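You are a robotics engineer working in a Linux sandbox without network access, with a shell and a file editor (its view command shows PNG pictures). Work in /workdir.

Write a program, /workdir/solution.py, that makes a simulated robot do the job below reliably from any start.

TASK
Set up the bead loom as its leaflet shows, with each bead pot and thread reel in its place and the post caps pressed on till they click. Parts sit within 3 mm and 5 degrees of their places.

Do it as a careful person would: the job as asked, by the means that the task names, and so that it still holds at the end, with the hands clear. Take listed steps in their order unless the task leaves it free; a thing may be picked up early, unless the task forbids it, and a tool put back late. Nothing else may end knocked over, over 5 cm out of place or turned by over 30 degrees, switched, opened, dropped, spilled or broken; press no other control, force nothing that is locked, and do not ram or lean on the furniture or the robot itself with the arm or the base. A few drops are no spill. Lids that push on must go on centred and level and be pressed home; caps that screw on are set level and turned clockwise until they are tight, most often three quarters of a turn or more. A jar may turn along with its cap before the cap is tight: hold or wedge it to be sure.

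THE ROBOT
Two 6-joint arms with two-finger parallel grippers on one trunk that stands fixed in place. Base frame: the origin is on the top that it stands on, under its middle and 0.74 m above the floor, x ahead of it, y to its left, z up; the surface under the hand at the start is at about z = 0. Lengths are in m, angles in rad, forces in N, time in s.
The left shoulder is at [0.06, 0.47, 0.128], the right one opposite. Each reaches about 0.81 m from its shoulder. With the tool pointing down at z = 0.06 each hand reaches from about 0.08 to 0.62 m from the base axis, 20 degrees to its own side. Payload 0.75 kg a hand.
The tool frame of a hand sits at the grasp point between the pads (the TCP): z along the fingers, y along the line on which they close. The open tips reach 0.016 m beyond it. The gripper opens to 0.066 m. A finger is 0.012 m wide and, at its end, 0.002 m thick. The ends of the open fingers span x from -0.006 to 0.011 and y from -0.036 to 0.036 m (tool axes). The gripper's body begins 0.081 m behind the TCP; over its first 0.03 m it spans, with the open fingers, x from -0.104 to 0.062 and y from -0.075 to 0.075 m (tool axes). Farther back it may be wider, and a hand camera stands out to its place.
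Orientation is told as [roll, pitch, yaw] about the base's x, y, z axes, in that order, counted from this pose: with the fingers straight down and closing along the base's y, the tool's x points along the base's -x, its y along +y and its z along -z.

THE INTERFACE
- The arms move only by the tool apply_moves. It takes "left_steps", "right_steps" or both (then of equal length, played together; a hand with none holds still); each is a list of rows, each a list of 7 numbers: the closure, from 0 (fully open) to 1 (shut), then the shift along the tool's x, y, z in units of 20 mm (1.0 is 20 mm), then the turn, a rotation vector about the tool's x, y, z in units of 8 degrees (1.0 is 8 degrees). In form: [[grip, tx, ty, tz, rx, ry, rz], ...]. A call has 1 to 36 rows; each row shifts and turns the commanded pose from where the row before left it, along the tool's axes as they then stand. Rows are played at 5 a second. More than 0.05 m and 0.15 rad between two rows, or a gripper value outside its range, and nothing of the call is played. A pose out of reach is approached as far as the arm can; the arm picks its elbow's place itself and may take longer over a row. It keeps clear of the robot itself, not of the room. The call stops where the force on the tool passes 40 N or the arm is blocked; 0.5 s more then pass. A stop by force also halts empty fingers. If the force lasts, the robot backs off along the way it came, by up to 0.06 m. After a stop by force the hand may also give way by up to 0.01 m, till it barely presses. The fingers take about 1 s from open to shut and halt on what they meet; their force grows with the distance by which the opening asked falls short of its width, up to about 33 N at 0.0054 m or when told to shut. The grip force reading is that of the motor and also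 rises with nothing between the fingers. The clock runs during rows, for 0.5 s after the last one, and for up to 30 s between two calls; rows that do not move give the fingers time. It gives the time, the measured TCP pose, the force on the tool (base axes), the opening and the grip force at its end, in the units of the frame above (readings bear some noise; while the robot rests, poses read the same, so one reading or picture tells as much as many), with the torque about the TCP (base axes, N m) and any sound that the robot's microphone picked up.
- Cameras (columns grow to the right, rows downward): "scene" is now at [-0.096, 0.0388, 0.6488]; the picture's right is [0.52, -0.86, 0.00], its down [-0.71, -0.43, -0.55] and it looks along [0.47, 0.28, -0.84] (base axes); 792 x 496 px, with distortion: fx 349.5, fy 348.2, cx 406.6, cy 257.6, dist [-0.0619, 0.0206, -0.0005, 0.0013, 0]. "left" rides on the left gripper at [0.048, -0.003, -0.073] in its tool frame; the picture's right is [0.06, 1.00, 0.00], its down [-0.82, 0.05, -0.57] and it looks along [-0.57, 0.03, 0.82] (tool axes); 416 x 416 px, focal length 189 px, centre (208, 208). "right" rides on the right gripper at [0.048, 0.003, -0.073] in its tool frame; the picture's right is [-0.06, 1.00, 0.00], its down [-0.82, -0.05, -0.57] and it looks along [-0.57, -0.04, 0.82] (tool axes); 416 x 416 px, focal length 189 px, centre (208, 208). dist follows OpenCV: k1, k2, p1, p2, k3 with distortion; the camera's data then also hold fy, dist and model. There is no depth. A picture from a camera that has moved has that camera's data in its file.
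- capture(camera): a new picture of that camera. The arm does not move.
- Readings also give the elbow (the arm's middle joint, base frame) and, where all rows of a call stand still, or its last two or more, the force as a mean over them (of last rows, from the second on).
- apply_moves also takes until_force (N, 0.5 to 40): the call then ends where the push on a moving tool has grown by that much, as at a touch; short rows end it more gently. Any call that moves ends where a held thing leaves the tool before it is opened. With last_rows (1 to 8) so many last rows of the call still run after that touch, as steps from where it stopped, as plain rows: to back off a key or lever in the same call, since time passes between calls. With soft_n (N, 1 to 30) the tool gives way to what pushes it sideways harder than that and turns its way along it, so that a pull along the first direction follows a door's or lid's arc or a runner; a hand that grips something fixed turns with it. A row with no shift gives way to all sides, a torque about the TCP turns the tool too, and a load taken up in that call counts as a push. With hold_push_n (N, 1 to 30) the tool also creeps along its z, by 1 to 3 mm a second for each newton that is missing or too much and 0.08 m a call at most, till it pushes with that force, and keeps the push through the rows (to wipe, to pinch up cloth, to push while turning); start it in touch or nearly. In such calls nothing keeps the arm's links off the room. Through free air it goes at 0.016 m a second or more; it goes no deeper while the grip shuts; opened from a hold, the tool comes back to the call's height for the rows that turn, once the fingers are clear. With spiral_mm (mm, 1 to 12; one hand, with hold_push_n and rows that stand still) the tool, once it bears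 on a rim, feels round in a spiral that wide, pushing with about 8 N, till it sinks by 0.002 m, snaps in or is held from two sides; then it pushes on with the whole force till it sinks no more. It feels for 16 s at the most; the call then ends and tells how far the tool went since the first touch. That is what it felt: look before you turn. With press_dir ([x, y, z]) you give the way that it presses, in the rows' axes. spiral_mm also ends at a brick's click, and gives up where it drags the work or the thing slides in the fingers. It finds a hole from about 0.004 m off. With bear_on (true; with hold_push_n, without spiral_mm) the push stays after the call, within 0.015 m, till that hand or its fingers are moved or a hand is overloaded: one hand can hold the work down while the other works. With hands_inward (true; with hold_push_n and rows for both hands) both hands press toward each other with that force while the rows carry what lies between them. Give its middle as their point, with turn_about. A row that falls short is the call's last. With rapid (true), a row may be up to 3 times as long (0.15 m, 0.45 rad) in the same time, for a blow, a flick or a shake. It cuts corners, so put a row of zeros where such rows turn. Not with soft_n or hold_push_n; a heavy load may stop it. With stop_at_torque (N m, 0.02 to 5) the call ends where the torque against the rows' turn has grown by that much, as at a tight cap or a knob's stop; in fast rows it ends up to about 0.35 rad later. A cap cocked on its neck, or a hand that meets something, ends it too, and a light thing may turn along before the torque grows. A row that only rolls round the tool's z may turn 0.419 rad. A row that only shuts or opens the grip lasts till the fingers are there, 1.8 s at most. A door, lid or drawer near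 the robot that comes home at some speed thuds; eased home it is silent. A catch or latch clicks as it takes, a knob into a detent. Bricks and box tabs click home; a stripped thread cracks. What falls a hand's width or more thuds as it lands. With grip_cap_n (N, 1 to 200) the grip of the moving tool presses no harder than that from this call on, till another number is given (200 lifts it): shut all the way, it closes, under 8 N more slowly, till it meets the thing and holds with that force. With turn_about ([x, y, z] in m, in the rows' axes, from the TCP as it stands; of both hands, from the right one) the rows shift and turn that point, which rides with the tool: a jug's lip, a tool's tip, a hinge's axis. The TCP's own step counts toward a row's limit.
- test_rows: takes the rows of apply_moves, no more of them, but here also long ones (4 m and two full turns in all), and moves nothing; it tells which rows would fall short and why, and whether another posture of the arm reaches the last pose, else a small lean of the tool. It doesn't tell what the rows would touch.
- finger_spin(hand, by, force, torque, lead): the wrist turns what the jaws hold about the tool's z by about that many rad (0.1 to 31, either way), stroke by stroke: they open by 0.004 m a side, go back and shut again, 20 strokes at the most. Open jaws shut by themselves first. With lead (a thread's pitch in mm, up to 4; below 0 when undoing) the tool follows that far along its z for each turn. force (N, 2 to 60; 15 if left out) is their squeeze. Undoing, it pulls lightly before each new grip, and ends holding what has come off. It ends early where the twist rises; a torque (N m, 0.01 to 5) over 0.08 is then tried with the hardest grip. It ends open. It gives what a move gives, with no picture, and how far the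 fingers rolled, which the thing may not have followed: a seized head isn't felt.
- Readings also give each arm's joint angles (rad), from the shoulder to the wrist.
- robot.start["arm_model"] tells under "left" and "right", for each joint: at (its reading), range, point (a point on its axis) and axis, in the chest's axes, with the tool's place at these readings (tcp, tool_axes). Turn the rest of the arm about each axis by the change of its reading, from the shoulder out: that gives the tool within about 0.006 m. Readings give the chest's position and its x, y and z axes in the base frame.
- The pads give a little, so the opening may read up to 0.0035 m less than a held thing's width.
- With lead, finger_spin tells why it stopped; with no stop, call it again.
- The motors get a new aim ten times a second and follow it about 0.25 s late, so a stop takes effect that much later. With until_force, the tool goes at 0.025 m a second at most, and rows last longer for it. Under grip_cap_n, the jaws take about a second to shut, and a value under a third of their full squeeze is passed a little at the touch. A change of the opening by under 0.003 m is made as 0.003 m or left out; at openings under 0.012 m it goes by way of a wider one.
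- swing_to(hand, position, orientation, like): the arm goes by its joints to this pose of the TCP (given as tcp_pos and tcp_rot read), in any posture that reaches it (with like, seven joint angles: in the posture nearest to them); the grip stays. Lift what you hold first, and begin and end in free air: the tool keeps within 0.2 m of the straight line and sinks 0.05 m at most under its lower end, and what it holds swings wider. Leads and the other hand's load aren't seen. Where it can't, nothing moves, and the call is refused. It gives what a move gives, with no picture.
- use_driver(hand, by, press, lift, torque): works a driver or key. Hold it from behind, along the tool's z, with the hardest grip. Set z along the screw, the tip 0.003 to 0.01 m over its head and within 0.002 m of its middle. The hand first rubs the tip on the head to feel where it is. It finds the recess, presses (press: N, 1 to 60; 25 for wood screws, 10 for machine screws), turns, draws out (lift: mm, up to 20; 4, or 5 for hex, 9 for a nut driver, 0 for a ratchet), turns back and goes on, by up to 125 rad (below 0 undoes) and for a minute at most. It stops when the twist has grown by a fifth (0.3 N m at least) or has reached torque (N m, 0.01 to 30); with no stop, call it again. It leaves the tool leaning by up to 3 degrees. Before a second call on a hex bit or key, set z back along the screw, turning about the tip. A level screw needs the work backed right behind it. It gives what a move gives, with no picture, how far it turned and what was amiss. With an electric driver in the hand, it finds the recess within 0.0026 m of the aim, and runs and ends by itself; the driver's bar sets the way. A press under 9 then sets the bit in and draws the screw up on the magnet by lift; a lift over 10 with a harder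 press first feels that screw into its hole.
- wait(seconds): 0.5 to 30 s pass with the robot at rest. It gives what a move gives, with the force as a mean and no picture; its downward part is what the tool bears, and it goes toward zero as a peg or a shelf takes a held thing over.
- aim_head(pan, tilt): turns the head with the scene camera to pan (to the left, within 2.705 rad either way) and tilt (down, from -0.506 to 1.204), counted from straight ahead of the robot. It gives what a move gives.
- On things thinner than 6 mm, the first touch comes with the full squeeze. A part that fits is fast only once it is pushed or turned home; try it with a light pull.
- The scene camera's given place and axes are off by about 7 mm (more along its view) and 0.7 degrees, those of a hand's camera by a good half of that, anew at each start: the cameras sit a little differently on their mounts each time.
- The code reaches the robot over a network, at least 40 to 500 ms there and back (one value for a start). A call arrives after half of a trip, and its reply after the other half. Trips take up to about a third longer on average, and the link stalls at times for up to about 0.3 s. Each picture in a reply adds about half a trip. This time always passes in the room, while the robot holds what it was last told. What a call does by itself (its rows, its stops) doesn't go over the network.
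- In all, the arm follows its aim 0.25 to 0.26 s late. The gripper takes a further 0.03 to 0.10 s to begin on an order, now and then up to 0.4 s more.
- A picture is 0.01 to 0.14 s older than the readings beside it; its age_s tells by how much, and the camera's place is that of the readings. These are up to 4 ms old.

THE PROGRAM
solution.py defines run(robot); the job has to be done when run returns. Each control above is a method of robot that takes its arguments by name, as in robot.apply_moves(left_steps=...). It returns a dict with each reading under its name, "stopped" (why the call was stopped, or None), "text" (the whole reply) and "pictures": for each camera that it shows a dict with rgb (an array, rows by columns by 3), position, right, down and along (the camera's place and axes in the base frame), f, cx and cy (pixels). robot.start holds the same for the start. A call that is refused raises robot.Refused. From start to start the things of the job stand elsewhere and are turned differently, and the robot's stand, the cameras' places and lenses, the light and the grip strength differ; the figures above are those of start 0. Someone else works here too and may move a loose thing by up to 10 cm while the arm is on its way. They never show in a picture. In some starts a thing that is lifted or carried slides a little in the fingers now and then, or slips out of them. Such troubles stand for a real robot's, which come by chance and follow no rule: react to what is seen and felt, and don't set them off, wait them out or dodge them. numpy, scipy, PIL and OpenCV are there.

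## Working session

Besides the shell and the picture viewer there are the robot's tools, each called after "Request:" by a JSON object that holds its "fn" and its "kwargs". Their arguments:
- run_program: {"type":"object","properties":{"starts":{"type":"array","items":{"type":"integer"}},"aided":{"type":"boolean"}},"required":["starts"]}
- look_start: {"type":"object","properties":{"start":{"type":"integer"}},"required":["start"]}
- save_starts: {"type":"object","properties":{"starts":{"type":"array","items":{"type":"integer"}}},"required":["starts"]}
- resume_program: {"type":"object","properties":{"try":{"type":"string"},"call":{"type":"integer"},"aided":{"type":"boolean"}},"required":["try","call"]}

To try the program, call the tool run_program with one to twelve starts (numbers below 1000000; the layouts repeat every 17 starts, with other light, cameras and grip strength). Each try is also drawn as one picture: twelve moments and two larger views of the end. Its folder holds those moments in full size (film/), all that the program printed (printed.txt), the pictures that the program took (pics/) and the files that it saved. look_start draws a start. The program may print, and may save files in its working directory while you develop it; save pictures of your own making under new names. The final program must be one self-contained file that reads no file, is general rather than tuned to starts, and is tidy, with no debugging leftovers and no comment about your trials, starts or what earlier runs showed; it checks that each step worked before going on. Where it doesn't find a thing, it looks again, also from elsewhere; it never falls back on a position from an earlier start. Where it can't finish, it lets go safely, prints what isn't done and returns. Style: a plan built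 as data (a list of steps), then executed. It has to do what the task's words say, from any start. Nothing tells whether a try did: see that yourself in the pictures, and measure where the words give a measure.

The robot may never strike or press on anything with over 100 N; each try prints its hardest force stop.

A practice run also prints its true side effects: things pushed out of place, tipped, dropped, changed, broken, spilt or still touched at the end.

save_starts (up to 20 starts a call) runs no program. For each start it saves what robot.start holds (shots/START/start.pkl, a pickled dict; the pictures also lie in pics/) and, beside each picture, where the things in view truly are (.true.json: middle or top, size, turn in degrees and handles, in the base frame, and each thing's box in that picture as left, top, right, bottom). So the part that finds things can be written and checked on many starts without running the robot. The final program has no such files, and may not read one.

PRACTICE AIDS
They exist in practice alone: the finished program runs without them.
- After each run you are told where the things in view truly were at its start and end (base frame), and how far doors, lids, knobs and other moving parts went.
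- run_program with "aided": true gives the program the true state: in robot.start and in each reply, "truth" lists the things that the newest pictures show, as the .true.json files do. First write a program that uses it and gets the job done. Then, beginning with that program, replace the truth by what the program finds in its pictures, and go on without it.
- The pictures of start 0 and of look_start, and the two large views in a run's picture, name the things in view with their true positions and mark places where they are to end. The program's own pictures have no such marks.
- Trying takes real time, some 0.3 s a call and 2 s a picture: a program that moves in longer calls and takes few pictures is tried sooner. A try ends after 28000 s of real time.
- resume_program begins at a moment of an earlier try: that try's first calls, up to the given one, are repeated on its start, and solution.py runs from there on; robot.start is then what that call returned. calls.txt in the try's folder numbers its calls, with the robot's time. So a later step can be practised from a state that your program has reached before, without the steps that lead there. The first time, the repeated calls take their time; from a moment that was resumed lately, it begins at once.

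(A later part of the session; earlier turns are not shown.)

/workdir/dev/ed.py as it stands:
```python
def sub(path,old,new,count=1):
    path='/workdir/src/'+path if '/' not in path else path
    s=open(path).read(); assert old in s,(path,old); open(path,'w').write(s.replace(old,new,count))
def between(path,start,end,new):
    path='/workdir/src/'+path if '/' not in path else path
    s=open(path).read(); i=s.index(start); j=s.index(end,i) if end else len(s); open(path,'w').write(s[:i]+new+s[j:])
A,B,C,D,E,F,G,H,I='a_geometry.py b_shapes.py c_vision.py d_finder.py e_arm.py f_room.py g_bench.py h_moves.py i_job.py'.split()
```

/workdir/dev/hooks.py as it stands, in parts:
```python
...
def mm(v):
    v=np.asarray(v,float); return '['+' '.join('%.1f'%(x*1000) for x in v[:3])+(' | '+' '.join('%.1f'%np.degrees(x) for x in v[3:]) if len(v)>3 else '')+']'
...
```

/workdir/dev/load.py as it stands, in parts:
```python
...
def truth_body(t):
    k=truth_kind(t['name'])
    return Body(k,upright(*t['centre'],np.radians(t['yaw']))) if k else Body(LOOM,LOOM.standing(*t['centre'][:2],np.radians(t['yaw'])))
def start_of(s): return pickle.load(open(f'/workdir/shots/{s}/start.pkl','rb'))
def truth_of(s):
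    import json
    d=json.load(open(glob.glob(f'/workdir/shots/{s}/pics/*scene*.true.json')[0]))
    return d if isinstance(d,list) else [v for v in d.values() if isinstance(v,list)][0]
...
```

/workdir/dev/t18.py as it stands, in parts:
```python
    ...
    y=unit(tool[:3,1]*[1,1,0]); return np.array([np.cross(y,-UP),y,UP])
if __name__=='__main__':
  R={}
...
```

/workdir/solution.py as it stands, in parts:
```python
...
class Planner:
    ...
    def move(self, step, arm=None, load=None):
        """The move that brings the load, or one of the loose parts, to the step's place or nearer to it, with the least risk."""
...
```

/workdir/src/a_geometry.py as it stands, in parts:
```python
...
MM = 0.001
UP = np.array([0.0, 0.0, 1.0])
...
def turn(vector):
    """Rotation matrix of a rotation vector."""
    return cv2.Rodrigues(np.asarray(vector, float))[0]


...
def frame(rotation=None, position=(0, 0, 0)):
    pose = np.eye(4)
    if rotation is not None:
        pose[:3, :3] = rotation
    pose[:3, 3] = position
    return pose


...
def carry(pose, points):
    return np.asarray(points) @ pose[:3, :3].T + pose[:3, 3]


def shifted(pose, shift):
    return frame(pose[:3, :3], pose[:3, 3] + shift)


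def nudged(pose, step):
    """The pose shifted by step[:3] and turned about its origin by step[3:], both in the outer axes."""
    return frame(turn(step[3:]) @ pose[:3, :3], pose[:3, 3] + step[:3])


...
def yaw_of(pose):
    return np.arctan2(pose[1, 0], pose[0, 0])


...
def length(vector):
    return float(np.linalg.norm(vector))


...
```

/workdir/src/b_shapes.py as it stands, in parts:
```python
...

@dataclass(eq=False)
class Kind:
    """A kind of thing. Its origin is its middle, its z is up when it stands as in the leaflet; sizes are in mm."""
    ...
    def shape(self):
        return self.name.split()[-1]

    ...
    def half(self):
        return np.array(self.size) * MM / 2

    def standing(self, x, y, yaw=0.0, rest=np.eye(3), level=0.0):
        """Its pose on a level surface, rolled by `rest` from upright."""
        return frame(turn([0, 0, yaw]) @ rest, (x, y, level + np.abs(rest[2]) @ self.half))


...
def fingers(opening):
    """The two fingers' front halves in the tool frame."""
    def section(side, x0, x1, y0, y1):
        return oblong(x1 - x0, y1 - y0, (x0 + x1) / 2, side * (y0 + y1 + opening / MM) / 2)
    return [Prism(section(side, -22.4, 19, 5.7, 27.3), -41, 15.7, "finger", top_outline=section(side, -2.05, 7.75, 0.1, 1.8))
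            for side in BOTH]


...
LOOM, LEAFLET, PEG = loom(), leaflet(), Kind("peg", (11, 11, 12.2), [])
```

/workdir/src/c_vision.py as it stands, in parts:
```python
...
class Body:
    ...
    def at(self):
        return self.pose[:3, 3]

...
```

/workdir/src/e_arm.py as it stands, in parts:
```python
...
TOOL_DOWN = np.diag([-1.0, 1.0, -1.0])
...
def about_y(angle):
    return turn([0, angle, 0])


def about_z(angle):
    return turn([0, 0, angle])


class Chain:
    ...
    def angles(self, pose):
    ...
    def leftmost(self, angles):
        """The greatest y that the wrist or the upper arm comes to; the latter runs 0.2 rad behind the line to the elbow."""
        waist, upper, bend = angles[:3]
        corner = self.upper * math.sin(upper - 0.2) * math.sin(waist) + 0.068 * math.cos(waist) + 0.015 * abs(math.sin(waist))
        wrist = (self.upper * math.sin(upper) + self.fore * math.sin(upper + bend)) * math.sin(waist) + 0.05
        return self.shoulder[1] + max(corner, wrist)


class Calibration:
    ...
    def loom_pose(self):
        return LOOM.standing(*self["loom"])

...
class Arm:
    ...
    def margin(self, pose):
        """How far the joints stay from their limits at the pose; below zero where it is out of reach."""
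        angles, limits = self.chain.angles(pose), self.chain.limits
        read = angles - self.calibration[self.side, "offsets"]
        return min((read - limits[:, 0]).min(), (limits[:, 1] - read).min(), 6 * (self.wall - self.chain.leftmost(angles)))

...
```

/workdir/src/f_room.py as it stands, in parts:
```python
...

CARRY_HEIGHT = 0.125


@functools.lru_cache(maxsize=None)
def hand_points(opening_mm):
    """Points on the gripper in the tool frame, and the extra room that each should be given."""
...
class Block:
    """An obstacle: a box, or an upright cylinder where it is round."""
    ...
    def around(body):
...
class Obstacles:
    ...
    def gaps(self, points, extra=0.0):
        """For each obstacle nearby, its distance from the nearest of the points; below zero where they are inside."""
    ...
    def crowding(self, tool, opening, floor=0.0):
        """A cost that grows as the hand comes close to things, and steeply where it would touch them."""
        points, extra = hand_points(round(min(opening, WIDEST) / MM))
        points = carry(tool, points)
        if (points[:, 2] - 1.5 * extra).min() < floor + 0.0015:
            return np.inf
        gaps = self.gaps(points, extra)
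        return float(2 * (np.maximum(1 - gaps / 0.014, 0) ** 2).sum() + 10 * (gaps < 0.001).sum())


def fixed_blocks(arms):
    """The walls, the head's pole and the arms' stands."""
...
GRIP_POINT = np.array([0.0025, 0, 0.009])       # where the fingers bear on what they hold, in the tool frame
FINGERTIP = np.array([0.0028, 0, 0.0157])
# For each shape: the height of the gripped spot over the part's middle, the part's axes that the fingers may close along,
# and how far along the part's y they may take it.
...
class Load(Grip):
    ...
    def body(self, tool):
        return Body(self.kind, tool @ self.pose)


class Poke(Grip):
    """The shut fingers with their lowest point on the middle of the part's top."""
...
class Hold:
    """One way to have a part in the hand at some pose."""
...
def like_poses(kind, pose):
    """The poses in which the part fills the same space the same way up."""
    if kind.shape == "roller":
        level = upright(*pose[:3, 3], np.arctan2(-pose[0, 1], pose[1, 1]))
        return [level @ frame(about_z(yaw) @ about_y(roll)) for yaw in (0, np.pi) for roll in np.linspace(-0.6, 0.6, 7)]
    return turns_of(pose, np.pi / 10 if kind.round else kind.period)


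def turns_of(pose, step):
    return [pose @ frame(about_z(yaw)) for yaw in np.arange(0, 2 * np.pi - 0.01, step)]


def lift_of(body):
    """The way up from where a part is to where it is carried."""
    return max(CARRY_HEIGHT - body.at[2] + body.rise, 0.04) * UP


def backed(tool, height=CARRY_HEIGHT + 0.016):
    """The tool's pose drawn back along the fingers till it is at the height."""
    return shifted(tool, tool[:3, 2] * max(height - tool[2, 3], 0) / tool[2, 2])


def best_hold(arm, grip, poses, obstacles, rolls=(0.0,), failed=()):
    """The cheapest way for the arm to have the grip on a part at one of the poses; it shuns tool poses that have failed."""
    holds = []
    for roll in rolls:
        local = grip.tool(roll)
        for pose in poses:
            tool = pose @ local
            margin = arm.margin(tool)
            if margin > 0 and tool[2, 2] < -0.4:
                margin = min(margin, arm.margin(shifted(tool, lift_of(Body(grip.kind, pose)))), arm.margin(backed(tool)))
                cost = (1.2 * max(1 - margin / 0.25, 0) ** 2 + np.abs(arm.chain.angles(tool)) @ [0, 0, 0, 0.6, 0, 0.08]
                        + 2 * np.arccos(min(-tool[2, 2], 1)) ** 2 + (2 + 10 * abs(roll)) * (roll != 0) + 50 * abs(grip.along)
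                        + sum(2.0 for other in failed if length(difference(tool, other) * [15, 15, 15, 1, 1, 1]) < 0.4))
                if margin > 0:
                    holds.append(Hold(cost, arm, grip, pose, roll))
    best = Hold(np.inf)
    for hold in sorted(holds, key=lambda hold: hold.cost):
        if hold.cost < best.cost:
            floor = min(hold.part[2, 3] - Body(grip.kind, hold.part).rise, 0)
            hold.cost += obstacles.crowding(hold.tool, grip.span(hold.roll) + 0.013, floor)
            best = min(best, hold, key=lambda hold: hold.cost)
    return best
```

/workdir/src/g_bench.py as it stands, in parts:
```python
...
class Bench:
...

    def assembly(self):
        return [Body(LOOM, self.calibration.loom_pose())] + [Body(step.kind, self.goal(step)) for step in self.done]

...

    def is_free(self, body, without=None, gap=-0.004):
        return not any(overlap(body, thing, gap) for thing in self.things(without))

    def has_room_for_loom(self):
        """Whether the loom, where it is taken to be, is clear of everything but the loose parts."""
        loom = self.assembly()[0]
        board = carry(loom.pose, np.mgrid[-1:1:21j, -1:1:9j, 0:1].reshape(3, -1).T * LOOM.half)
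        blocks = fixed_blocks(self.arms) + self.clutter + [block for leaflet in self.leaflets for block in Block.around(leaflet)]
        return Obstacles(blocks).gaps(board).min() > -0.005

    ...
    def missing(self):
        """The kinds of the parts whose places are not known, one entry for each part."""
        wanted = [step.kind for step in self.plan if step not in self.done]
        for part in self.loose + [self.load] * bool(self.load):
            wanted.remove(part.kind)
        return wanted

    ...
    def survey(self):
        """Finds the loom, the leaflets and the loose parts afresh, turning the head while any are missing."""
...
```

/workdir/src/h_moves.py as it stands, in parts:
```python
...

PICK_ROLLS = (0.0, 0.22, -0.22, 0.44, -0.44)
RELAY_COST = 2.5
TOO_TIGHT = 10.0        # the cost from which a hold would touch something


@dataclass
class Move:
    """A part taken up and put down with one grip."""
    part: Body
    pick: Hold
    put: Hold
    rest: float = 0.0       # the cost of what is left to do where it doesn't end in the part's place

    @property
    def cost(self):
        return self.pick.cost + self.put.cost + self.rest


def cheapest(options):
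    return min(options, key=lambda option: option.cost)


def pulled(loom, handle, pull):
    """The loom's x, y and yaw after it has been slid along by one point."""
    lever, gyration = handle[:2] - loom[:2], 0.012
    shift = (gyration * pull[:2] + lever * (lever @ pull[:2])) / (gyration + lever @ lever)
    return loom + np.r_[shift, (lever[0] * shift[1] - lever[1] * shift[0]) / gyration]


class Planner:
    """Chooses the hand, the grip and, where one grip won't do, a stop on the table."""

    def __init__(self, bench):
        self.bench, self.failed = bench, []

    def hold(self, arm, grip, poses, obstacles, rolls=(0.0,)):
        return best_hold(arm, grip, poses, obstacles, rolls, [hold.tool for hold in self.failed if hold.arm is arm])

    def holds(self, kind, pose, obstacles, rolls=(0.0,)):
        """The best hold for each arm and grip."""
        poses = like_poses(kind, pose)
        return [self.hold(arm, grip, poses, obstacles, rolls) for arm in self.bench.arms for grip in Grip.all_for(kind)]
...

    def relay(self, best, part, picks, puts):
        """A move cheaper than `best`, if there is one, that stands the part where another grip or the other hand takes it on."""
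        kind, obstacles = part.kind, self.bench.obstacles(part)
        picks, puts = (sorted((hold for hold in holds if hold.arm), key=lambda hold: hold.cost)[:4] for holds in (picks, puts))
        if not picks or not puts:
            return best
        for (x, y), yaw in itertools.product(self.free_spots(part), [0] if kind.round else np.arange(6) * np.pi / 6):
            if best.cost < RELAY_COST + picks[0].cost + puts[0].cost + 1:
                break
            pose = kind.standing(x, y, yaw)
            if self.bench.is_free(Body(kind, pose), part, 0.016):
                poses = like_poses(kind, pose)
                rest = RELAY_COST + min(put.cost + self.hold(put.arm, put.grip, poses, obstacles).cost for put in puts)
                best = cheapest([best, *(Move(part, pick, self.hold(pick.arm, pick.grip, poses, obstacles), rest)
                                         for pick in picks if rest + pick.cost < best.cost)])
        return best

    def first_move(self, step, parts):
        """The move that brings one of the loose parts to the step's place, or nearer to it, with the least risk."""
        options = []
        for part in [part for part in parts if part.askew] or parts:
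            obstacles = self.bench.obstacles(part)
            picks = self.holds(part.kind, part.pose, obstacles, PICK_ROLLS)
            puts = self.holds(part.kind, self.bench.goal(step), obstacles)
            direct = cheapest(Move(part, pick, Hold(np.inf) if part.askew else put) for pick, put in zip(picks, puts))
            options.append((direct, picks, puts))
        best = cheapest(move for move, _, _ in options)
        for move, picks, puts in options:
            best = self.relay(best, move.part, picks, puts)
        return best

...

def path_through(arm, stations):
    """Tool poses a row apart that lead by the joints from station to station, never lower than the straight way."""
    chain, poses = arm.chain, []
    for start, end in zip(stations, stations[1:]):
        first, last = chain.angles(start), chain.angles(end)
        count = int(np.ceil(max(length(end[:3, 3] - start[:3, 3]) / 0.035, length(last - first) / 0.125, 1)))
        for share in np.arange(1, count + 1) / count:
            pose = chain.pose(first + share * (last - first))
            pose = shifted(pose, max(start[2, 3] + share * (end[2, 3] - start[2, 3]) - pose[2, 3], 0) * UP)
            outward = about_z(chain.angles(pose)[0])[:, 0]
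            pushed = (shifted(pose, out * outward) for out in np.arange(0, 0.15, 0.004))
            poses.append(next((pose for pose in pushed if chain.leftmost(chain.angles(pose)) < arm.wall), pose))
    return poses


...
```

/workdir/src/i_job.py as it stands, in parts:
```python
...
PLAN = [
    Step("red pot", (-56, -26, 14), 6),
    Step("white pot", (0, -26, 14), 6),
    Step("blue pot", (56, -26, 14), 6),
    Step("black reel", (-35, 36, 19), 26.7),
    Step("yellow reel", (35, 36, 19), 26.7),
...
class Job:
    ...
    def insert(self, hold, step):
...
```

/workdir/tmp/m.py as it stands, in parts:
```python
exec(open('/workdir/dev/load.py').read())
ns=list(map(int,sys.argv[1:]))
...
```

View /workdir/tmp/a.png

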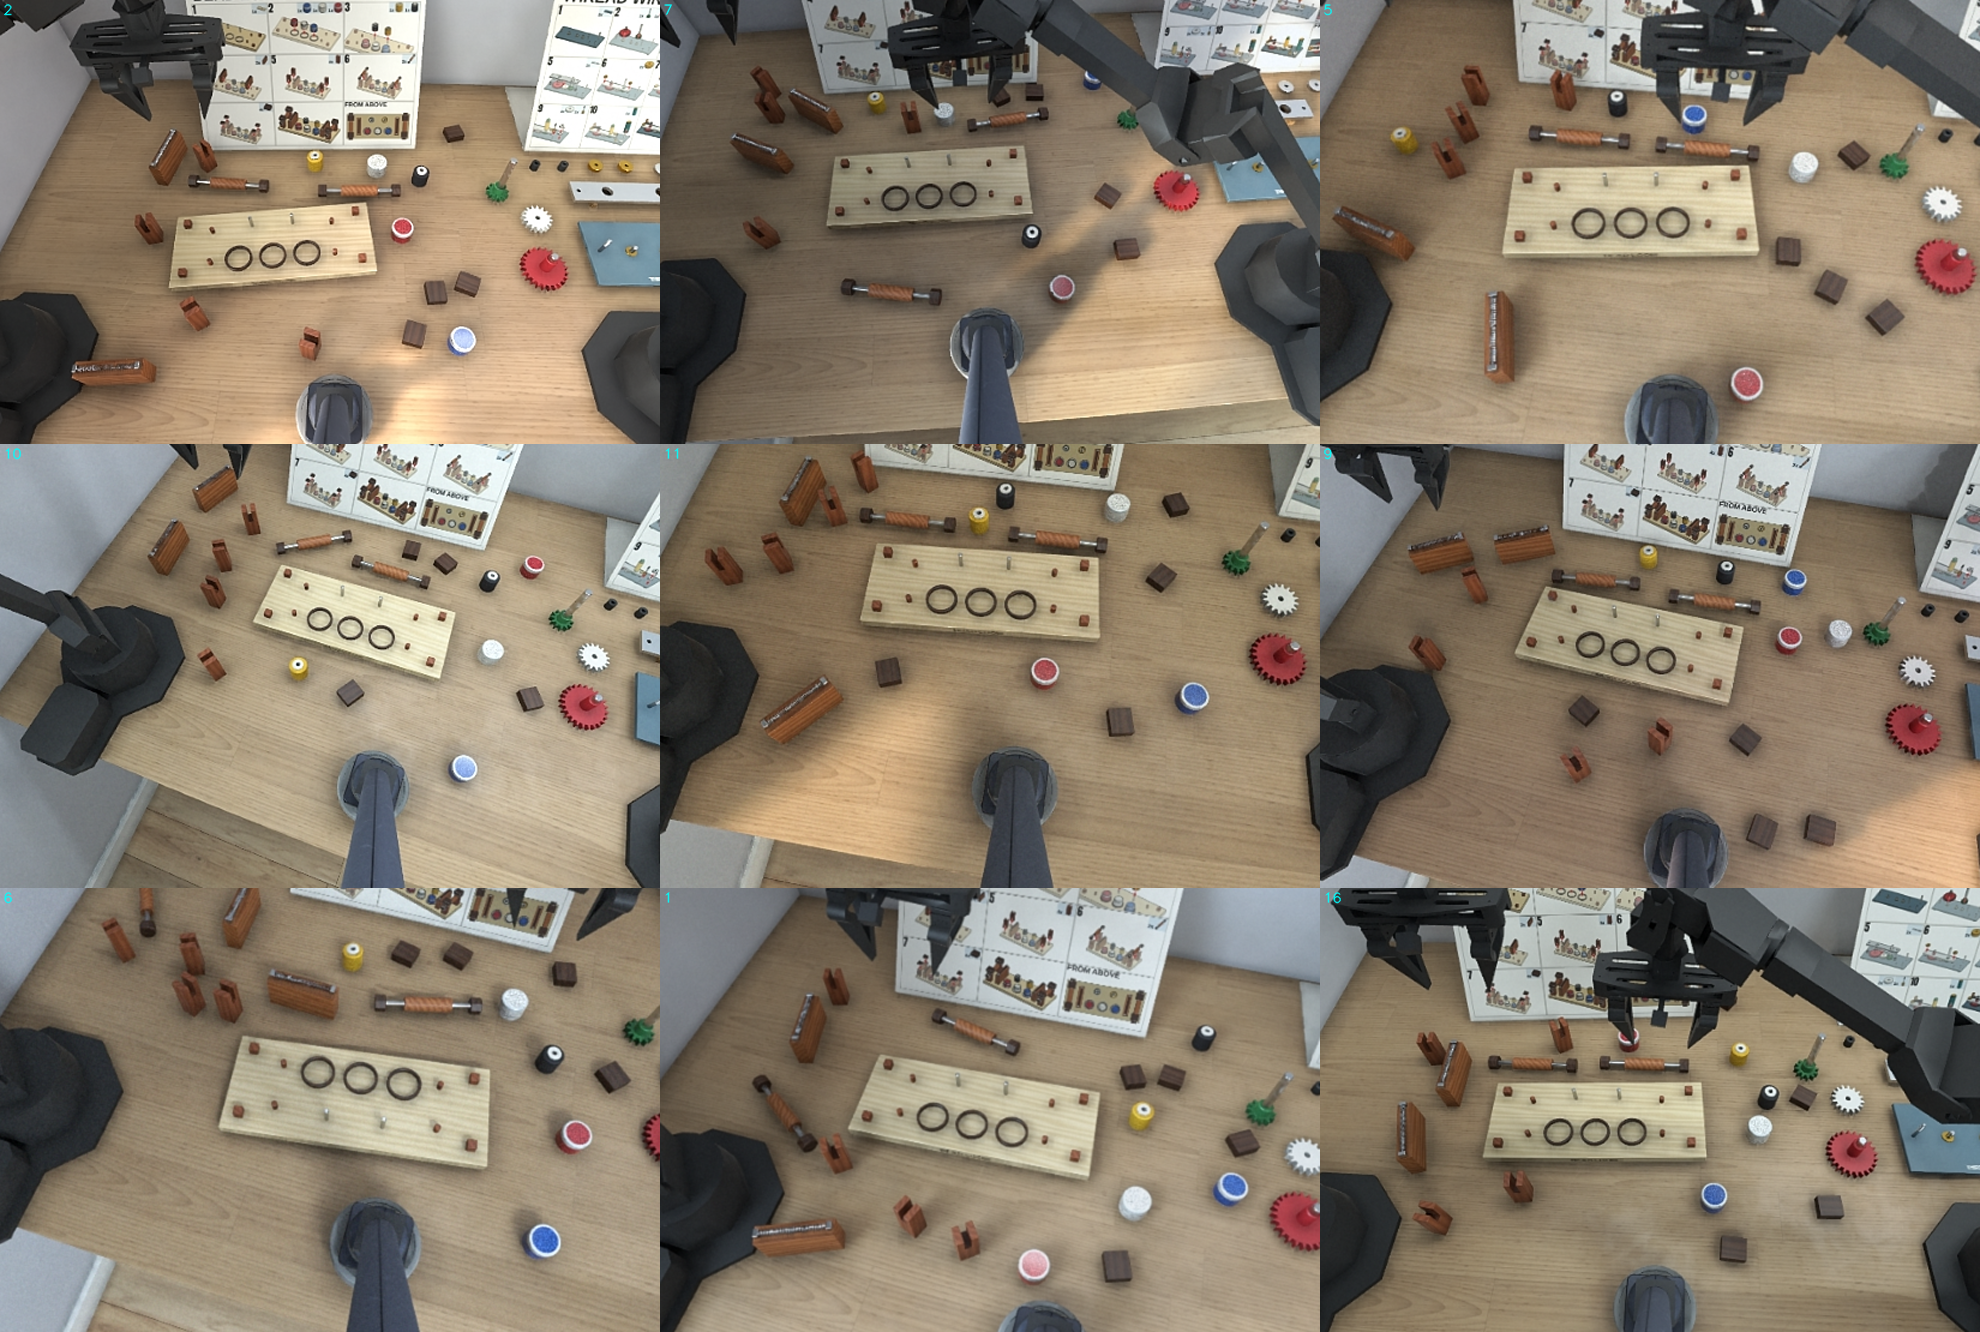

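```bash
cd /workdir && cat > tmp/e4.py <<'E'
import sys; sys.path.insert(0,'dev')
from ed import *
between(F,"# For each shape: the height","@dataclass\nclass Load",'''# For each shape: its width along each axis that the fingers may close along, and the spots where they may bear, the best first,
# as y and z from its middle; all in mm.
GRIPS = {
    "pot": ({"y": 36}, [(0, 7)]),
    "reel": ({"y": 29}, [(0, 2)]),
    "comb": ({"x": 21.5}, [(0, 7), (-32, 7), (32, 7)]),
    "post": ({"y": 21.5, "x": 25.6}, [(0, 5)]),
    "roller": ({"x": 20}, [(0, -0.8), (0, 3)]),
    "cap": ({"y": 29.5, "x": 33.5}, [(0, 2.5)]),
    "peg": ({"y": 11, "x": 11}, [(0, 3.5)]),
}
CLOSING = {"y": np.eye(3), "x": about_z(np.pi / 2)}
LEANS = np.radians([0, 12, -12, 24, -24, 36, -36, 48, -48])
ROLLS = (0.0, 0.22, -0.22, 0.44, -0.44, 0.66, -0.66)


@dataclass
class Grip:
    kind: Kind
    axis: str
    lean: float         # about the closing axis
    spot: int = 0

    @staticmethod
    def all_for(kind):
        widths, spots = GRIPS[kind.shape]
        return [Grip(kind, *choice) for choice in itertools.product(widths, LEANS, range(len(spots)))]

    @property
    def width(self):
        return GRIPS[self.kind.shape][0][self.axis] * MM

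    @property
    def place(self):
        return np.r_[0, GRIPS[self.kind.shape][1][self.spot]] * MM

    @property
    def depth(self):
        """How far the part reaches in between the fingers."""
        return self.kind.half[2] - self.place[2] + (FINGERTIP - GRIP_POINT)[2]

    @property
    def rolls(self):
        """The hand may take a part rolled towards one finger if the part is tall enough to swing into line."""
        return ROLLS if self.depth > 1.2 * self.width else ROLLS[:1]

    def span(self, roll=0.0):
        """The opening that the part takes up."""
        return self.width * np.cos(roll) + self.depth * np.sin(abs(roll))

    def tool(self, roll=0.0):
        """The tool's pose in the part's frame."""
        rotation, pivot = about_y(self.lean) @ TOOL_DOWN, self.kind.half[2] - self.depth / 2
        straight = frame(rotation, (self.place[2] - pivot) * UP - rotation @ GRIP_POINT)
        return frame(CLOSING[self.axis] @ turn([roll, 0, 0]), (0, self.place[1], pivot)) @ straight


''')
sub(F,"+ 50 * abs(grip.along)","+ 1.5 * (grip.spot > 0)")
sub(F,"def best_hold(arm, grip, poses, obstacles, rolls=(0.0,), failed=()):","def best_hold(arm, grip, poses, obstacles, rolls=ROLLS[:1], failed=()):")
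sub(F,"+ 10 * (gaps < 0.001).sum())","+ TOUCH_COST * (gaps < 0.001).sum())")
sub(F,"CARRY_HEIGHT = 0.125\n","CARRY_HEIGHT = 0.125\nTOUCH_COST = 30.0       # of a hold in which the hand would touch something\n")
sub(F,"np.linspace(-0.6, 0.6, 7)]","np.linspace(-0.6, 0.6, 9)]")
sub(F,"grip.span(hold.roll) + 0.013, floor)","grip.span(hold.roll) + 0.012, floor)")
between(G,"    def assembly(self):","    def is_free(",'''    def assembly(self, ahead=()):
        """The loom with the parts that are on it, and those of the steps `ahead`."""
        steps = dict.fromkeys([*self.done, *ahead])
        return [Body(LOOM, self.calibration.loom_pose())] + [Body(step.kind, self.goal(step)) for step in steps]

    def things(self, *without, ahead=()):
        loom = self.assembly(ahead) if self.loom_found else []
        return loom + self.leaflets + [part for part in self.loose if part not in without]

    def obstacles(self, *without, ahead=()):
        blocks = [block for thing in self.things(*without, ahead=ahead) for block in Block.around(thing)]
        return Obstacles(fixed_blocks(self.arms) + self.clutter + blocks)

''')
between(H,"PICK_ROLLS =","def path_through",'''RELAY_COST = 2.5


@dataclass
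class Move:
    """A part taken up and put down with one grip."""
    part: Body
    pick: Hold
    put: Hold
    rest: float = 0.0       # the cost of what is left to do where it doesn't end in the part's place

    @property
    def cost(self):
        return self.pick.cost + self.put.cost + self.rest


@dataclass
class Drag:
    """The loom slid along the table by a hold on one corner."""
    pick: Hold
    pull: np.ndarray

    def loom_after(self, loom, share):
        """The loom's x, y and yaw after a share of the pull; it trails behind the corner."""
        step, gyration = share * self.pull[:2] / 4, 0.012
        for count in range(4):
            lever = self.pick.part[:2, 3] + count * step - loom[:2]
            shift = (gyration * step + lever * (lever @ step)) / (gyration + lever @ lever)
            loom = loom + np.r_[shift, (lever[0] * shift[1] - lever[1] * shift[0]) / gyration]
        return loom

    def tool_after(self, loom, share):
        return nudged(self.pick.tool, np.r_[share * self.pull, 0, 0, (self.loom_after(loom, share) - loom)[2]])


def cheapest(options):
    return min(options, key=lambda option: option.cost)


class Planner:
    """Chooses the hand and the grip, and what has to be done first where no grip will do."""

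    def __init__(self, bench):
        self.bench, self.failed = bench, []

    def hold(self, arm, grip, poses, obstacles, rolls=ROLLS[:1]):
        return best_hold(arm, grip, poses, obstacles, rolls, [hold.tool for hold in self.failed if hold.arm is arm])

    def holds(self, kind, pose, obstacles, picking=False):
        """The best hold for each arm and grip."""
        poses = like_poses(kind, pose)
        return (self.hold(arm, grip, poses, obstacles, grip.rolls if picking else ROLLS[:1])
                for grip in Grip.all_for(kind) for arm in self.bench.arms)

    def can_pick(self, part, *without, ahead=()):
        obstacles = self.bench.obstacles(part, *without, ahead=ahead)
        return any(hold.cost < TOUCH_COST for hold in self.holds(part.kind, part.pose, obstacles, True))

    def can_put(self, step, *without):
        return any(hold.cost < TOUCH_COST for hold in self.holds(step.kind, self.bench.goal(step), self.bench.obstacles(*without)))

    def free_spots(self, part):
        """Spots on the table where the part could stand, the roomiest first."""
        obstacles = self.bench.obstacles(part)
        spots = np.mgrid[0.14:0.46:0.025, -0.2:0.5:0.025].reshape(2, -1).T
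        room = np.array([obstacles.gaps(np.array([[x, y, 0.005], [x, y, 0.03]])).min() for x, y in spots])
        return [spots[number] for number in np.argsort(-room) if room[number] > part.kind.half[:2].min() + 0.016]

    def relay(self, best, picks, puts):
        """A move cheaper than `best`, if there is one, that stands its part where another grip or the other hand takes it on."""
        bench, part, kind = self.bench, best.part, best.part.kind
        picks, puts = (sorted((hold for hold in holds if hold.arm), key=lambda hold: hold.cost)[:4] for holds in (picks, puts))
        if not picks or not puts:
            return best
        now, later = bench.obstacles(part), bench.obstacles(part, ahead=bench.plan)
        choices = list(itertools.product(self.free_spots(part), [0] if kind.round else np.arange(6) * np.pi / 6))
        for count, ((x, y), yaw) in enumerate(choices):
            if best.cost < RELAY_COST + picks[0].cost + puts[0].cost + 1 + 4 * count / len(choices):
                break
            pose = kind.standing(x, y, yaw)
            poses = like_poses(kind, pose)
            rest = RELAY_COST + min(put.cost + self.hold(put.arm, put.grip, poses, later).cost for put in puts)
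            if rest + picks[0].cost < best.cost and bench.is_free(Body(kind, pose), part, 0.016):
                best = cheapest([best, *(Move(part, pick, self.hold(pick.arm, pick.grip, poses, now), rest) for pick in picks)])
        return best

    def bring(self, part, step, direct=True):
        """The move that brings a loose part to the step's place, or to where it is easier to take from."""
        obstacles = self.bench.obstacles(part)
        picks = list(self.holds(part.kind, part.pose, obstacles, True))
        puts = list(self.holds(part.kind, self.bench.goal(step), obstacles))
        best = cheapest(Move(part, pick, put if direct and not part.askew else Hold(np.inf)) for pick, put in zip(picks, puts))
        return best, picks, puts

    def step_for(self, kind):
        return next(step for step in self.bench.plan if step.kind is kind and step not in self.bench.done)

    def set_aside(self, part):
        return self.relay(*self.bring(part, self.step_for(part.kind), direct=False))

    def first_move(self, step, parts):
        """What an empty hand should do for the step: mostly, to bring one of the parts."""
        bench, goal = self.bench, self.bench.goal(step)
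        options = sorted((self.bring(part, step) for part in [part for part in parts if part.askew] or parts), key=lambda option: option[0].cost)
        best = options[0][0]
        for _, picks, puts in options:
            best = cheapest([best, self.relay(Move(_.part, best.pick, best.put, best.rest), picks, puts)])
        others = [part for part in bench.loose if part is not best.part]
        near_goal, near_part = ([part for part in others if length(part.at - spot) < 0.18] for spot in (goal[:3, 3], best.part.at))
        if not self.can_put(step, best.part):
            in_the_way = [part for part in near_goal if self.can_put(step, best.part, part)]
            drag = not in_the_way and self.drag(step)
            if drag:
                return drag
        elif best.pick.cost > TOUCH_COST:
            in_the_way = [part for part in near_part if self.can_pick(best.part, part)]
        else:
            in_the_way = [part for part in near_goal if not self.can_pick(part, *others, best.part, ahead=[step])]
        moves = (self.set_aside(part) for part in in_the_way)
        return next((move for move in moves if max(move.pick.cost, move.put.cost) < TOUCH_COST), best)

    def next_move(self, step, arm):
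        """Where the part in the hand should be put down."""
        bench, load, obstacles = self.bench, self.bench.load, self.bench.obstacles()
        direct = load.kind is step.kind and not load.askew
        goal = bench.goal(step if direct else self.step_for(load.kind))
        put = self.hold(arm, load, like_poses(load.kind, goal), obstacles) if direct else Hold(np.inf)
        pick = Hold(0, arm, load)
        return self.relay(Move(load.body(arm.pose), pick, put), [pick], self.holds(load.kind, goal, obstacles))

    def poke(self, step):
        """The hold that presses most nearly straight on a placed part."""
        poses, obstacles = turns_of(self.bench.goal(step), np.pi / 10), self.bench.obstacles()
        return cheapest(self.hold(arm, Poke(step.kind, "y", lean), poses, obstacles) for arm in self.bench.arms for lean in LEANS)

    def drag(self, step):
        """The least drag that lets the hands get at all places that are left, if there is one."""
        bench, obstacles = self.bench, self.bench.obstacles()
        loom, drags = bench.calibration["loom"], []
        start = loom.copy()
        for post in (post for post in bench.plan if post.part == "post"):
            kind = post.kind if post in bench.done else PEG
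            hold = cheapest(self.holds(kind, shifted(bench.goal(post), (kind.half - post.kind.half)[2] * UP), obstacles))
            drags += [Drag(hold, reach * about_z(angle)[:, 0]) for reach in np.arange(0.02, 0.11, 0.015)
                      for angle in np.arange(12) * np.pi / 6 if hold.cost < TOUCH_COST]

        def effort(drag):
            change = drag.loom_after(start, 1) - start
            return max(length(change[:2]) / 0.05, abs(change[2]) / 0.52) + drag.pick.cost / 30

        def will_do(drag):
            loom[:] = drag.loom_after(start, 0.85)
            return (drag.pick.arm.margin(drag.tool_after(start, 1)) > 0 and bench.has_room_for_loom()
                    and all(self.can_put(other, *bench.loose) for other in [step, *bench.plan] if other not in bench.done))
        best = next(filter(will_do, sorted(drags, key=effort)), None)
        loom[:] = start
        return best


''')
sub(H,'''        for _, picks, puts in options:
            best = cheapest([best, self.relay(Move(_.part, best.pick, best.put, best.rest), picks, puts)])
''','''        for move, picks, puts in options:
            best = self.relay(best, move.part, picks, puts)
''')
sub(H,'''    def relay(self, best, picks, puts):
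        """A move cheaper than `best`, if there is one, that stands its part where another grip or the other hand takes it on."""
        bench, part, kind = self.bench, best.part, best.part.kind
''','''    def relay(self, best, part, picks, puts):
        """A move cheaper than `best`, if there is one, that stands the part where another grip or the other hand takes it on."""
        bench, kind = self.bench, part.kind
''')
sub(H,'''        return self.relay(*self.bring(part, self.step_for(part.kind), direct=False))''','''        move, picks, puts = self.bring(part, self.step_for(part.kind), direct=False)
        return self.relay(move, part, picks, puts)''')
sub(H,'''        pick = Hold(0, arm, load)
        return self.relay(Move(load.body(arm.pose), pick, put), [pick], self.holds(load.kind, goal, obstacles))''','''        move = Move(load.body(arm.pose), Hold(0, arm, load), put)
        return self.relay(move, move.part, [move.pick], self.holds(load.kind, goal, obstacles))''')
E
python3 tmp/e4.py; cat > dev/t11.py <<'E'
exec(open('/workdir/dev/load.py').read())
class Fake:
    def __init__(s,n): s.start=start_of(n)
    def aim_head(s,**k): pass
    def capture(s,camera): return s.start
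def bench_of(n):
    job=Job(Fake(n),PLAN); b=job.bench; b.survey()
    for t in truth_of(n):
        o=truth_body(t)
        if o.kind is not LOOM and not any(length(o.at-p.at)<0.02 for p in b.loose) and o.kind in b.missing(): b.loose.append(o)
    return job
def why(h,b,part):
    if not h.arm: return ''
    bl=fixed_blocks(b.arms); nm=['back','wall','pole0','pole','standL','standL2','standR','standR2']+['clutter']*len(b.clutter); bl+=b.clutter
    for t in b.things(part):
        k=Block.around(t); bl+=k; nm+=[t.kind.name]*len(k)
    p,e=hand_points(round((h.grip.span(h.roll)+0.012)/MM)); p=carry(h.tool,p)
    return str([(n,round(g*1000)) for n,k in zip(nm,bl) for g in [Obstacles([k]).gaps(p,e).min()] if g<0.002][:4])
if __name__=='__main__':
  for n in map(int,sys.argv[1:]):
    t=time.process_time(); job=bench_of(n); b=job.bench; P=job.planner; out=['missing %s'%[k.name for k in b.missing()]] if b.missing() else []
    for step in PLAN:
        for k in range(5):
            parts=[p for p in b.loose if p.kind is step.kind]
            if not parts: break
            m=P.first_move(step,parts)
            if isinstance(m,Drag):
                l=b.calibration['loom']; new=m.loom_after(l.copy(),1)
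                out.append('%s%s DRAG %.1f at %s by %s -> %s'%(step.kind.shape,step.place[:2],m.pick.cost,mm(m.pick.part[:3,3]),mm(m.pull),np.round((new-l)*[1000,1000,57.3]))); l[:]=new; continue
            if not np.isfinite(m.cost): out.append('%s%s NO WAY from %s'%(step.kind.shape,step.place[:2],mm(m.part.at))); break
            if m.pick.cost>5 or m.put.cost>5 or m.pick.roll or m.part.kind is not step.kind: out.append('%s%s(%d,%d)%s %s l%.0f r%.2f s%d %.0f/%.0f/%.0f%s%s'%('ASIDE ' if m.part.kind is not step.kind else '',m.part.kind.shape,*(m.part.at[:2]*1000),' RELAY' if m.rest else '',m.pick.arm.side[0],np.degrees(m.pick.grip.lean),m.pick.roll,m.pick.grip.spot,m.pick.cost,m.put.cost,m.rest,why(m.pick,b,m.part) if m.pick.cost>30 else '',why(m.put,b,m.part) if m.put.cost>30 else ''))
            elif m.rest: out.append('R')
            if m.rest: m.part.pose=m.put.part
            else: b.loose.remove(m.part); break
        b.done.append(step)
        if step.clicks:
            h=P.poke(step); out+=['p%.0f'%np.degrees(h.grip.lean) if h.arm else 'NOPOKE']*(not h.arm or int(h.grip.lean!=0))
    print(n,'wall %.3f cpu %.0f'%(b.arms[0].wall,time.process_time()-t),'; '.join(out),flush=True)
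E
cat > dev/plan_all.sh <<'E'
cd /workdir; (python3 dev/t11.py 0 1 2 3 4 5 6 7 8 > tmp/p1.txt 2>&1 &  python3 dev/t11.py 9 10 11 12 13 14 15 16 > tmp/p2.txt 2>&1; wait); cat tmp/p1.txt tmp/p2.txt
E
bash dev/plan_all.sh
```

```text
0 wall 0.650 cpu 19 comb(-102, 0) DRAG 1.9 at [313.8 290.0 25.1] by [69.3 -40.0 0.0] -> [ 62.  -6. -13.]; roller(-145, 0) DRAG 0.6 at [382.0 249.9 51.0] by [25.0 -43.3 0.0] -> [ 25. -15. -11.]; R; roller(399,105) l l12 r0.00 s0 36/1/0[('loom', -6)]; p24; p24; R
1 wall 0.634 cpu 32 R; comb(50,298) l l12 r-0.44 s2 9/2/0; R; R; R; p-12
2 wall 0.608 cpu 41 ASIDE post(126,219) RELAY l l12 r0.00 s0 1/0/3; comb(36,316) l l24 r-0.66 s0 11/1/0; R; p12; R
3 wall 0.706 cpu 10 comb(102,303) l l0 r-0.22 s0 5/0/0; p12
4 wall 0.606 cpu 34 comb(43,269) l l12 r-0.44 s0 8/0/0; R; p12; R; p12; R
5 wall 0.592 cpu 34 comb(179,408) l l0 r-0.44 s0 45/1/0[('standL', -12)]; R; p12; R; cap(147,-256) r l0 r0.00 s0 37/1/0[('clutter', -6)]
6 wall 0.600 cpu 14 R; post(145, 46) DRAG 0.7 at [205.1 215.2 51.0] by [35.0 0.0 0.0] -> [13.  5. -8.]; p24; p12
7 wall 0.604 cpu 49 post(178,345) l l-24 r0.22 s0 5/1/0; R; p12
8 wall 0.644 cpu 27 R; post(90,321) RELAY l l-12 r-0.44 s0 10/0/3; R; R; p12
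9 wall 0.640 cpu 23 R; post(177,427) RELAY l l24 r0.00 s0 33/1/3[('standL', -3)]; R; p12; R
10 wall 0.626 cpu 10 ASIDE cap(447,-13) RELAY l l-24 r0.00 s0 1/1/3; post(92,300) l l-12 r0.44 s0 8/0/0; p12
11 wall 0.594 cpu 24 R; ASIDE cap(125,186) RELAY l l-12 r0.00 s0 2/1/3; R
12 wall 0.650 cpu 26 R; R; p12
13 wall 0.642 cpu 18 R; post(19,271) l l-24 r-0.44 s0 8/1/0; R; p12
14 wall 0.658 cpu 21 ASIDE post(177,146) RELAY l l12 r0.00 s0 0/0/3; R; R; p-12
15 wall 0.654 cpu 42 R; post(77,320) RELAY l l-36 r-0.22 s0 6/1/3; R; R; p12; p-12
16 wall 0.652 cpu 49 post(91,311) l l-12 r-0.22 s0 6/0/0; R; cap(78,-97) RELAY r l-36 r0.00 s0 34/1/5[('roller', -1)]; cap(328,-222) r l0 r0.00 s0 67/1/0[('clutter', 1), ('clutter', -3)]; p12; cap(143,-236) r l0 r0.00 s0 235/1/0[('clutter', -4), ('clutter', -3), ('clutter', -3), ('clutter', -4)]
```

```bash
cd /workdir && cat > tmp/q.py <<'E'
exec(open('/workdir/dev/t11.py').read().split("if __name__")[0])
for n,xy in((5,(179,408)),(9,(177,427))):
    job=bench_of(n); b=job.bench; P=job.planner
    part=min(b.loose,key=lambda p:length(p.at[:2]*1000-xy)); print(n,part.kind.name,mm(part.at),'yaw',np.degrees(yaw_of(part.pose)),'wall',b.arms[0].wall)
    ob=b.obstacles(part); arm=b.arms[0]
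    rows=[]
    for g in Grip.all_for(part.kind):
        for r in g.rolls:
            for pose in like_poses(part.kind,part.pose):
                T=pose@g.tool(r); c=ob.crowding(T,g.span(r)+0.012)
                ms=[arm.margin(x) for x in(T,shifted(T,lift_of(Body(g.kind,pose))),backed(T))]
                if c<60 and ms[0]>-0.1: rows.append((c,'%s l%.0f r%.2f s%d crowd %.0f margins %s ang %s left %.3f %s'%(g.axis,np.degrees(g.lean),r,g.spot,c,np.round(ms,2),np.round(arm.chain.angles(T),2),arm.chain.leftmost(arm.chain.angles(T)),why(Hold(0,arm,g,pose,r),b,part))))
    for c,t in sorted(rows)[:10]: print('  ',t)
E
python3 tmp/q.py
```

```text
5 comb [179.1 408.6 30.0] yaw 162.9886933697985 wall 0.5920000000000001
   x l-48 r0.22 s1 crowd 1 margins [ 0.09  0.09 -0.05] ang [-1.21  0.3   2.22  0.35  1.43 -2.59] left 0.479 []
   x l-36 r0.22 s1 crowd 32 margins [ 0.19 -0.06  0.08] ang [-1.11  0.15  2.27  0.29  1.33 -2.47] left 0.526 [('standL', 0)]
   x l-36 r0.44 s1 crowd 32 margins [0.28 0.09 0.2 ] ang [-1.02  0.26  2.2   0.22  1.41 -2.26] left 0.504 [('standL', -1)]
   x l-24 r0.44 s1 crowd 32 margins [ 0.34 -0.02  0.32] ang [-0.88  0.15  2.24  0.13  1.34 -2.13] left 0.536 [('standL', -1)]
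   x l-36 r0.66 s1 crowd 32 margins [0.35 0.14 0.12] ang [-0.95  0.37  2.13  0.17  1.51 -2.09] left 0.480 [('standL', -1)]
   x l12 r-0.44 s2 crowd 32 margins [ 0.22 -0.07  0.17] ang [-0.74  0.08  2.27  0.01  1.28  1.17] left 0.555 [('standL', -1)]
   x l-12 r0.44 s1 crowd 33 margins [ 0.21 -0.07  0.16] ang [-0.72  0.07  2.27  0.02  1.28 -1.96] left 0.557 [('standL', -2)]
   x l-48 r0.44 s1 crowd 33 margins [0.17 0.15 0.05] ang [-1.13  0.37  2.16  0.29  1.49 -2.37] left 0.464 [('standL', 0)]
   x l-12 r-0.66 s2 crowd 33 margins [0.31 0.14 0.31] ang [-0.36  0.19  2.24 -0.25  1.36  1.58] left 0.540 [('standL', -2)]
   x l24 r-0.22 s2 crowd 33 margins [ 0.18 -0.19  0.1 ] ang [-0.99  0.03  2.32  0.2   1.23  0.81] left 0.562 [('standL', -2)]
9 post [177.7 427.1 32.0] yaw -93.7314982299067 wall 0.6400000000000001
   x l-36 r0.66 s0 crowd 33 margins [0.41 0.19 0.03] ang [ 0.19  0.27  2.28 -0.34  1.43 -2.46] left 0.567 [('standL', -2)]
   x l24 r-0.66 s0 crowd 33 margins [ 0.32  0.27 -0.07] ang [ 0.28  0.14  2.37 -0.41  1.33  0.74] left 0.581 [('standL', -2)]
   x l24 r-0.44 s0 crowd 34 margins [0.38 0.32 0.3 ] ang [ 0.13  0.04  2.37 -0.32  1.27  0.47] left 0.548 [('standL', -3)]
   x l-36 r0.44 s0 crowd 34 margins [0.22 0.08 0.2 ] ang [ 0.07  0.19  2.29 -0.27  1.38 -2.71] left 0.539 [('standL', -3)]
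   x l12 r0.66 s0 crowd 34 margins [0.41 0.18 0.35] ang [-0.81  0.12  2.34  0.31  1.33 -1.  ] left 0.546 [('standL', -3)]
   x l24 r0.00 s0 crowd 34 margins [0.4  0.36 0.49] ang [-0.23 -0.02  2.35 -0.07  1.22 -0.13] left 0.555 [('standL', -3)]
   x l24 r-0.22 s0 crowd 34 margins [0.38 0.35 0.47] ang [-0.05 -0.02  2.37 -0.2   1.23  0.18] left 0.542 [('standL', -3)]
   x l-36 r0.22 s0 crowd 34 margins [-0.04 -0.14 -0.05] ang [-0.07  0.15  2.28 -0.18  1.36 -2.97] left 0.540 [('standL', -3)]
   x l-36 r-0.66 s0 crowd 34 margins [0.57 0.13 0.14] ang [-0.57  0.33  2.18  0.15  1.49  2.33] left 0.514 [('standL', -4)]
   x l-36 r-0.44 s0 crowd 34 margins [0.38 0.18 0.25] ang [-0.47  0.24  2.22  0.09  1.43  2.55] left 0.532 [('standL', -4)]
```

```bash
cd /workdir && cat > tmp/e5.py <<'E'
import sys; sys.path.insert(0,'dev')
from ed import *
sub(F,'''# as y and z from its middle; all in mm.''','''# as offsets from its middle across that axis and upward; all in mm.''')
sub(F,"[(0, 7), (-32, 7), (32, 7)]","[(0, 7), (-36, 7), (36, 7)]")
sub(F,'''"x": 25.6}, [(0, 5)])''','''"x": 25.6}, [(0, 5), (-7, 5), (7, 5)])''')
sub(F,"return np.r_[0, GRIPS[self.kind.shape][1][self.spot]] * MM","""across, height = GRIPS[self.kind.shape][1][self.spot]
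        return np.array([across, 0, height]) * MM""")
sub(F,'''        straight = frame(rotation, (self.place[2] - pivot) * UP - rotation @ GRIP_POINT)
        return frame(CLOSING[self.axis] @ turn([roll, 0, 0]), (0, self.place[1], pivot)) @ straight''','''        straight = frame(rotation, self.place - pivot * UP - rotation @ GRIP_POINT)
        return frame(CLOSING[self.axis] @ turn([roll, 0, 0]), pivot * UP) @ straight''')
sub(F,"+ TOUCH_COST * (gaps < 0.001).sum())","+ (TOUCH_COST - 3000 * (gaps[gaps < 0.001] - 0.001)).sum())")
sub(H,'''    def can_put(self, step, *without):
        return any(hold.cost < TOUCH_COST for hold in self.holds(step.kind, self.bench.goal(step), self.bench.obstacles(*without)))''','''    def can_put(self, step, *without):
        obstacles = self.bench.obstacles(*without, ahead=self.bench.plan[:self.bench.plan.index(step)])
        return any(hold.cost < TOUCH_COST for hold in self.holds(step.kind, self.bench.goal(step), obstacles))''')
E
python3 tmp/e5.py; (python3 dev/t11.py 0 5 > tmp/p1.txt 2>&1 &  python3 dev/t11.py 6 9 > tmp/p2.txt 2>&1; wait); cat tmp/p1.txt tmp/p2.txt
cat > tmp/q.py <<'E'
exec(open('/workdir/dev/t11.py').read().split("if __name__")[0])
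job=bench_of(0); b=job.bench; P=job.planner; l=b.calibration['loom']; s=l.copy(); print(s)
for dyaw in(-28,-20,-10,0,10,20,28):
    row=[]
    for d in(0.02,0.03,0.04,0.05,0.06,0.08):
        l[:]=s+[d*0.96,d*0.27,np.radians(dyaw)]
        row.append(''.join(st.kind.shape[:2] for st in PLAN if st.place[0]<-100 and not P.can_put(st,*b.loose)) or 'OK')
    print(dyaw,row)
E
python3 tmp/q.py
```

```text
0 wall 0.650 cpu 26 comb(-102, 0) NO WAY from [316.8 492.6 30.0]; R; roller(399,105) l l0 r0.00 s0 0/66/0[('comb', -9)]; R; p36; R; p36; R
5 wall 0.592 cpu 35 comb(179,408) RELAY l l-48 r0.44 s1 14/3/3; R; R; cap(147,-256) r l24 r0.00 s0 55/2/0[('clutter', -5), ('clutter', 1)]
6 wall 0.600 cpu 16 R; post(145, 46) DRAG 0.7 at [205.1 215.2 51.0] by [35.0 0.0 0.0] -> [13.  5. -8.]; p24; p12
9 wall 0.640 cpu 28 R; R; R; R
[ 0.17  0.24 -0.  ]
-28 ['coporoca', 'coporoca', 'coporoca', 'coporoca', 'poroca', 'poroca']
-20 ['coporoca', 'coporoca', 'coporoca', 'coporoca', 'poroca', 'poroca']
-10 ['coporo', 'coporo', 'coporo', 'poro', 'poroca', 'poro']
0 ['coro', 'coro', 'coro', 'coro', 'ro', 'ro']
10 ['coro', 'coro', 'coro', 'coro', 'ro', 'ro']
20 ['coro', 'coro', 'coro', 'ro', 'ro', 'ro']
28 ['coro', 'ro', 'ro', 'ro', 'ro', 'ro']
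```

```bash
cd /workdir && cat > tmp/q.py <<'E'
exec(open('/workdir/dev/t11.py').read().split("if __name__")[0])
job=bench_of(0); b=job.bench; P=job.planner; l=b.calibration['loom']; s=l.copy()
b.loose=[]; b.done=PLAN[:11]; st=PLAN[11]; print(st); arm=b.arms[0]
for d,dyaw in((0.08,0),(0.04,25),(0.12,0)):
    l[:]=s+[d*0.96,d*0.27,np.radians(dyaw)]; ob=b.obstacles(); rows=[]; print(d,dyaw,mm(b.goal(st)[:3,3]))
    for g in Grip.all_for(st.kind):
        for pose in like_poses(st.kind,b.goal(st)):
                T=pose@g.tool(); c=ob.crowding(T,g.span()+0.012)
                ms=[arm.margin(x) for x in(T,shifted(T,lift_of(Body(g.kind,pose))),backed(T))]
                if min(ms)>-0.02: rows.append((c,'l%.0f s%d tilt %.2f crowd %.0f margins %s ang %s left %.3f %s'%(np.degrees(g.lean),g.spot,pose[2,0],c,np.round(ms,2),np.round(arm.chain.angles(T),2),arm.chain.leftmost(arm.chain.angles(T)),why(Hold(0,arm,g,pose,0),b,None))))
    for c,t in sorted(rows)[:6]: print('  ',t)
E
python3 tmp/q.py
```

```text
roller at -145, 0 mm
0.08 0 [100.4 266.9 59.7]
   l0 s1 tilt 0.15 crowd 32 margins [0.07 0.07 0.11] ang [-1.23 -0.11  2.26 -0.16  1.05  0.43] left 0.595 [('comb', 1)]
   l0 s1 tilt -0.15 crowd 32 margins [0.07 0.07 0.12] ang [-1.23 -0.13  2.27 -0.16  1.06 -2.71] left 0.600 [('comb', 1)]
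   l0 s0 tilt -0.15 crowd 33 margins [0.07 0.07 0.12] ang [-1.23 -0.12  2.28 -0.16  1.04 -2.71] left 0.598 [('comb', 0)]
   l0 s0 tilt 0.15 crowd 33 margins [0.06 0.06 0.11] ang [-1.24 -0.1   2.26 -0.16  1.04  0.43] left 0.593 [('comb', 0)]
   l-12 s1 tilt -0.15 crowd 34 margins [0.01 0.01 0.03] ang [-1.29  0.02  2.15 -0.09  1.22 -2.8 ] left 0.556 [('comb', 0)]
   l12 s1 tilt 0.15 crowd 34 margins [0.01 0.01 0.03] ang [-1.29  0.04  2.13 -0.09  1.22  0.34] left 0.551 [('comb', 0)]
0.04 25 [75.3 194.7 59.7]
   l0 s1 tilt 0.30 crowd 40 margins [0.01 0.01 0.1 ] ang [-1.29  0.05  2.13 -0.37  0.95  0.06] left 0.547 [('comb', -1)]
   l0 s0 tilt 0.30 crowd 52 margins [0.01 0.01 0.1 ] ang [-1.29  0.06  2.13 -0.37  0.94  0.07] left 0.544 [('comb', -5)]
   l24 s1 tilt 0.30 crowd 52 margins [0.03 0.03 0.1 ] ang [-1.27  0.34  1.85 -0.33  1.37  0.07] left 0.465 [('comb', -5)]
   l12 s1 tilt 0.30 crowd 52 margins [0.03 0.03 0.1 ] ang [-1.27  0.19  1.98 -0.35  1.17  0.07] left 0.507 [('comb', -5)]
   l12 s0 tilt 0.30 crowd 54 margins [0.03 0.03 0.1 ] ang [-1.27  0.2   1.99 -0.35  1.15  0.07] left 0.504 [('comb', -6)]
   l36 s0 tilt 0.30 crowd 59 margins [0.03 0.03 0.1 ] ang [-1.27  0.49  1.72 -0.32  1.55  0.07] left 0.421 [('comb', -7), ('post', 2)]
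0.12 0 [138.8 277.7 59.7]
   l0 s1 tilt 0.00 crowd 1 margins [0.11 0.08 0.09] ang [-1.19 -0.14  2.27  0.    1.01  0.39] left 0.605 []
   l12 s1 tilt 0.00 crowd 1 margins [0.05 0.05 0.03] ang [-1.25  0.01  2.16  0.07  1.18  0.29] left 0.562 []
   l-12 s1 tilt 0.00 crowd 1 margins [0.05 0.05 0.04] ang [-1.25 -0.01  2.17  0.07  1.18 -2.85] left 0.567 []
   l0 s0 tilt 0.00 crowd 1 margins [0.11 0.08 0.09] ang [-1.19 -0.14  2.28  0.    1.    0.39] left 0.603 []
   l-12 s0 tilt 0.00 crowd 1 margins [0.05 0.05 0.04] ang [-1.25 -0.    2.18  0.07  1.17 -2.85] left 0.564 []
   l-24 s1 tilt 0.00 crowd 1 margins [ 0.01  0.01 -0.02] ang [-1.29  0.14  2.06  0.12  1.35 -2.91] left 0.520 []
```

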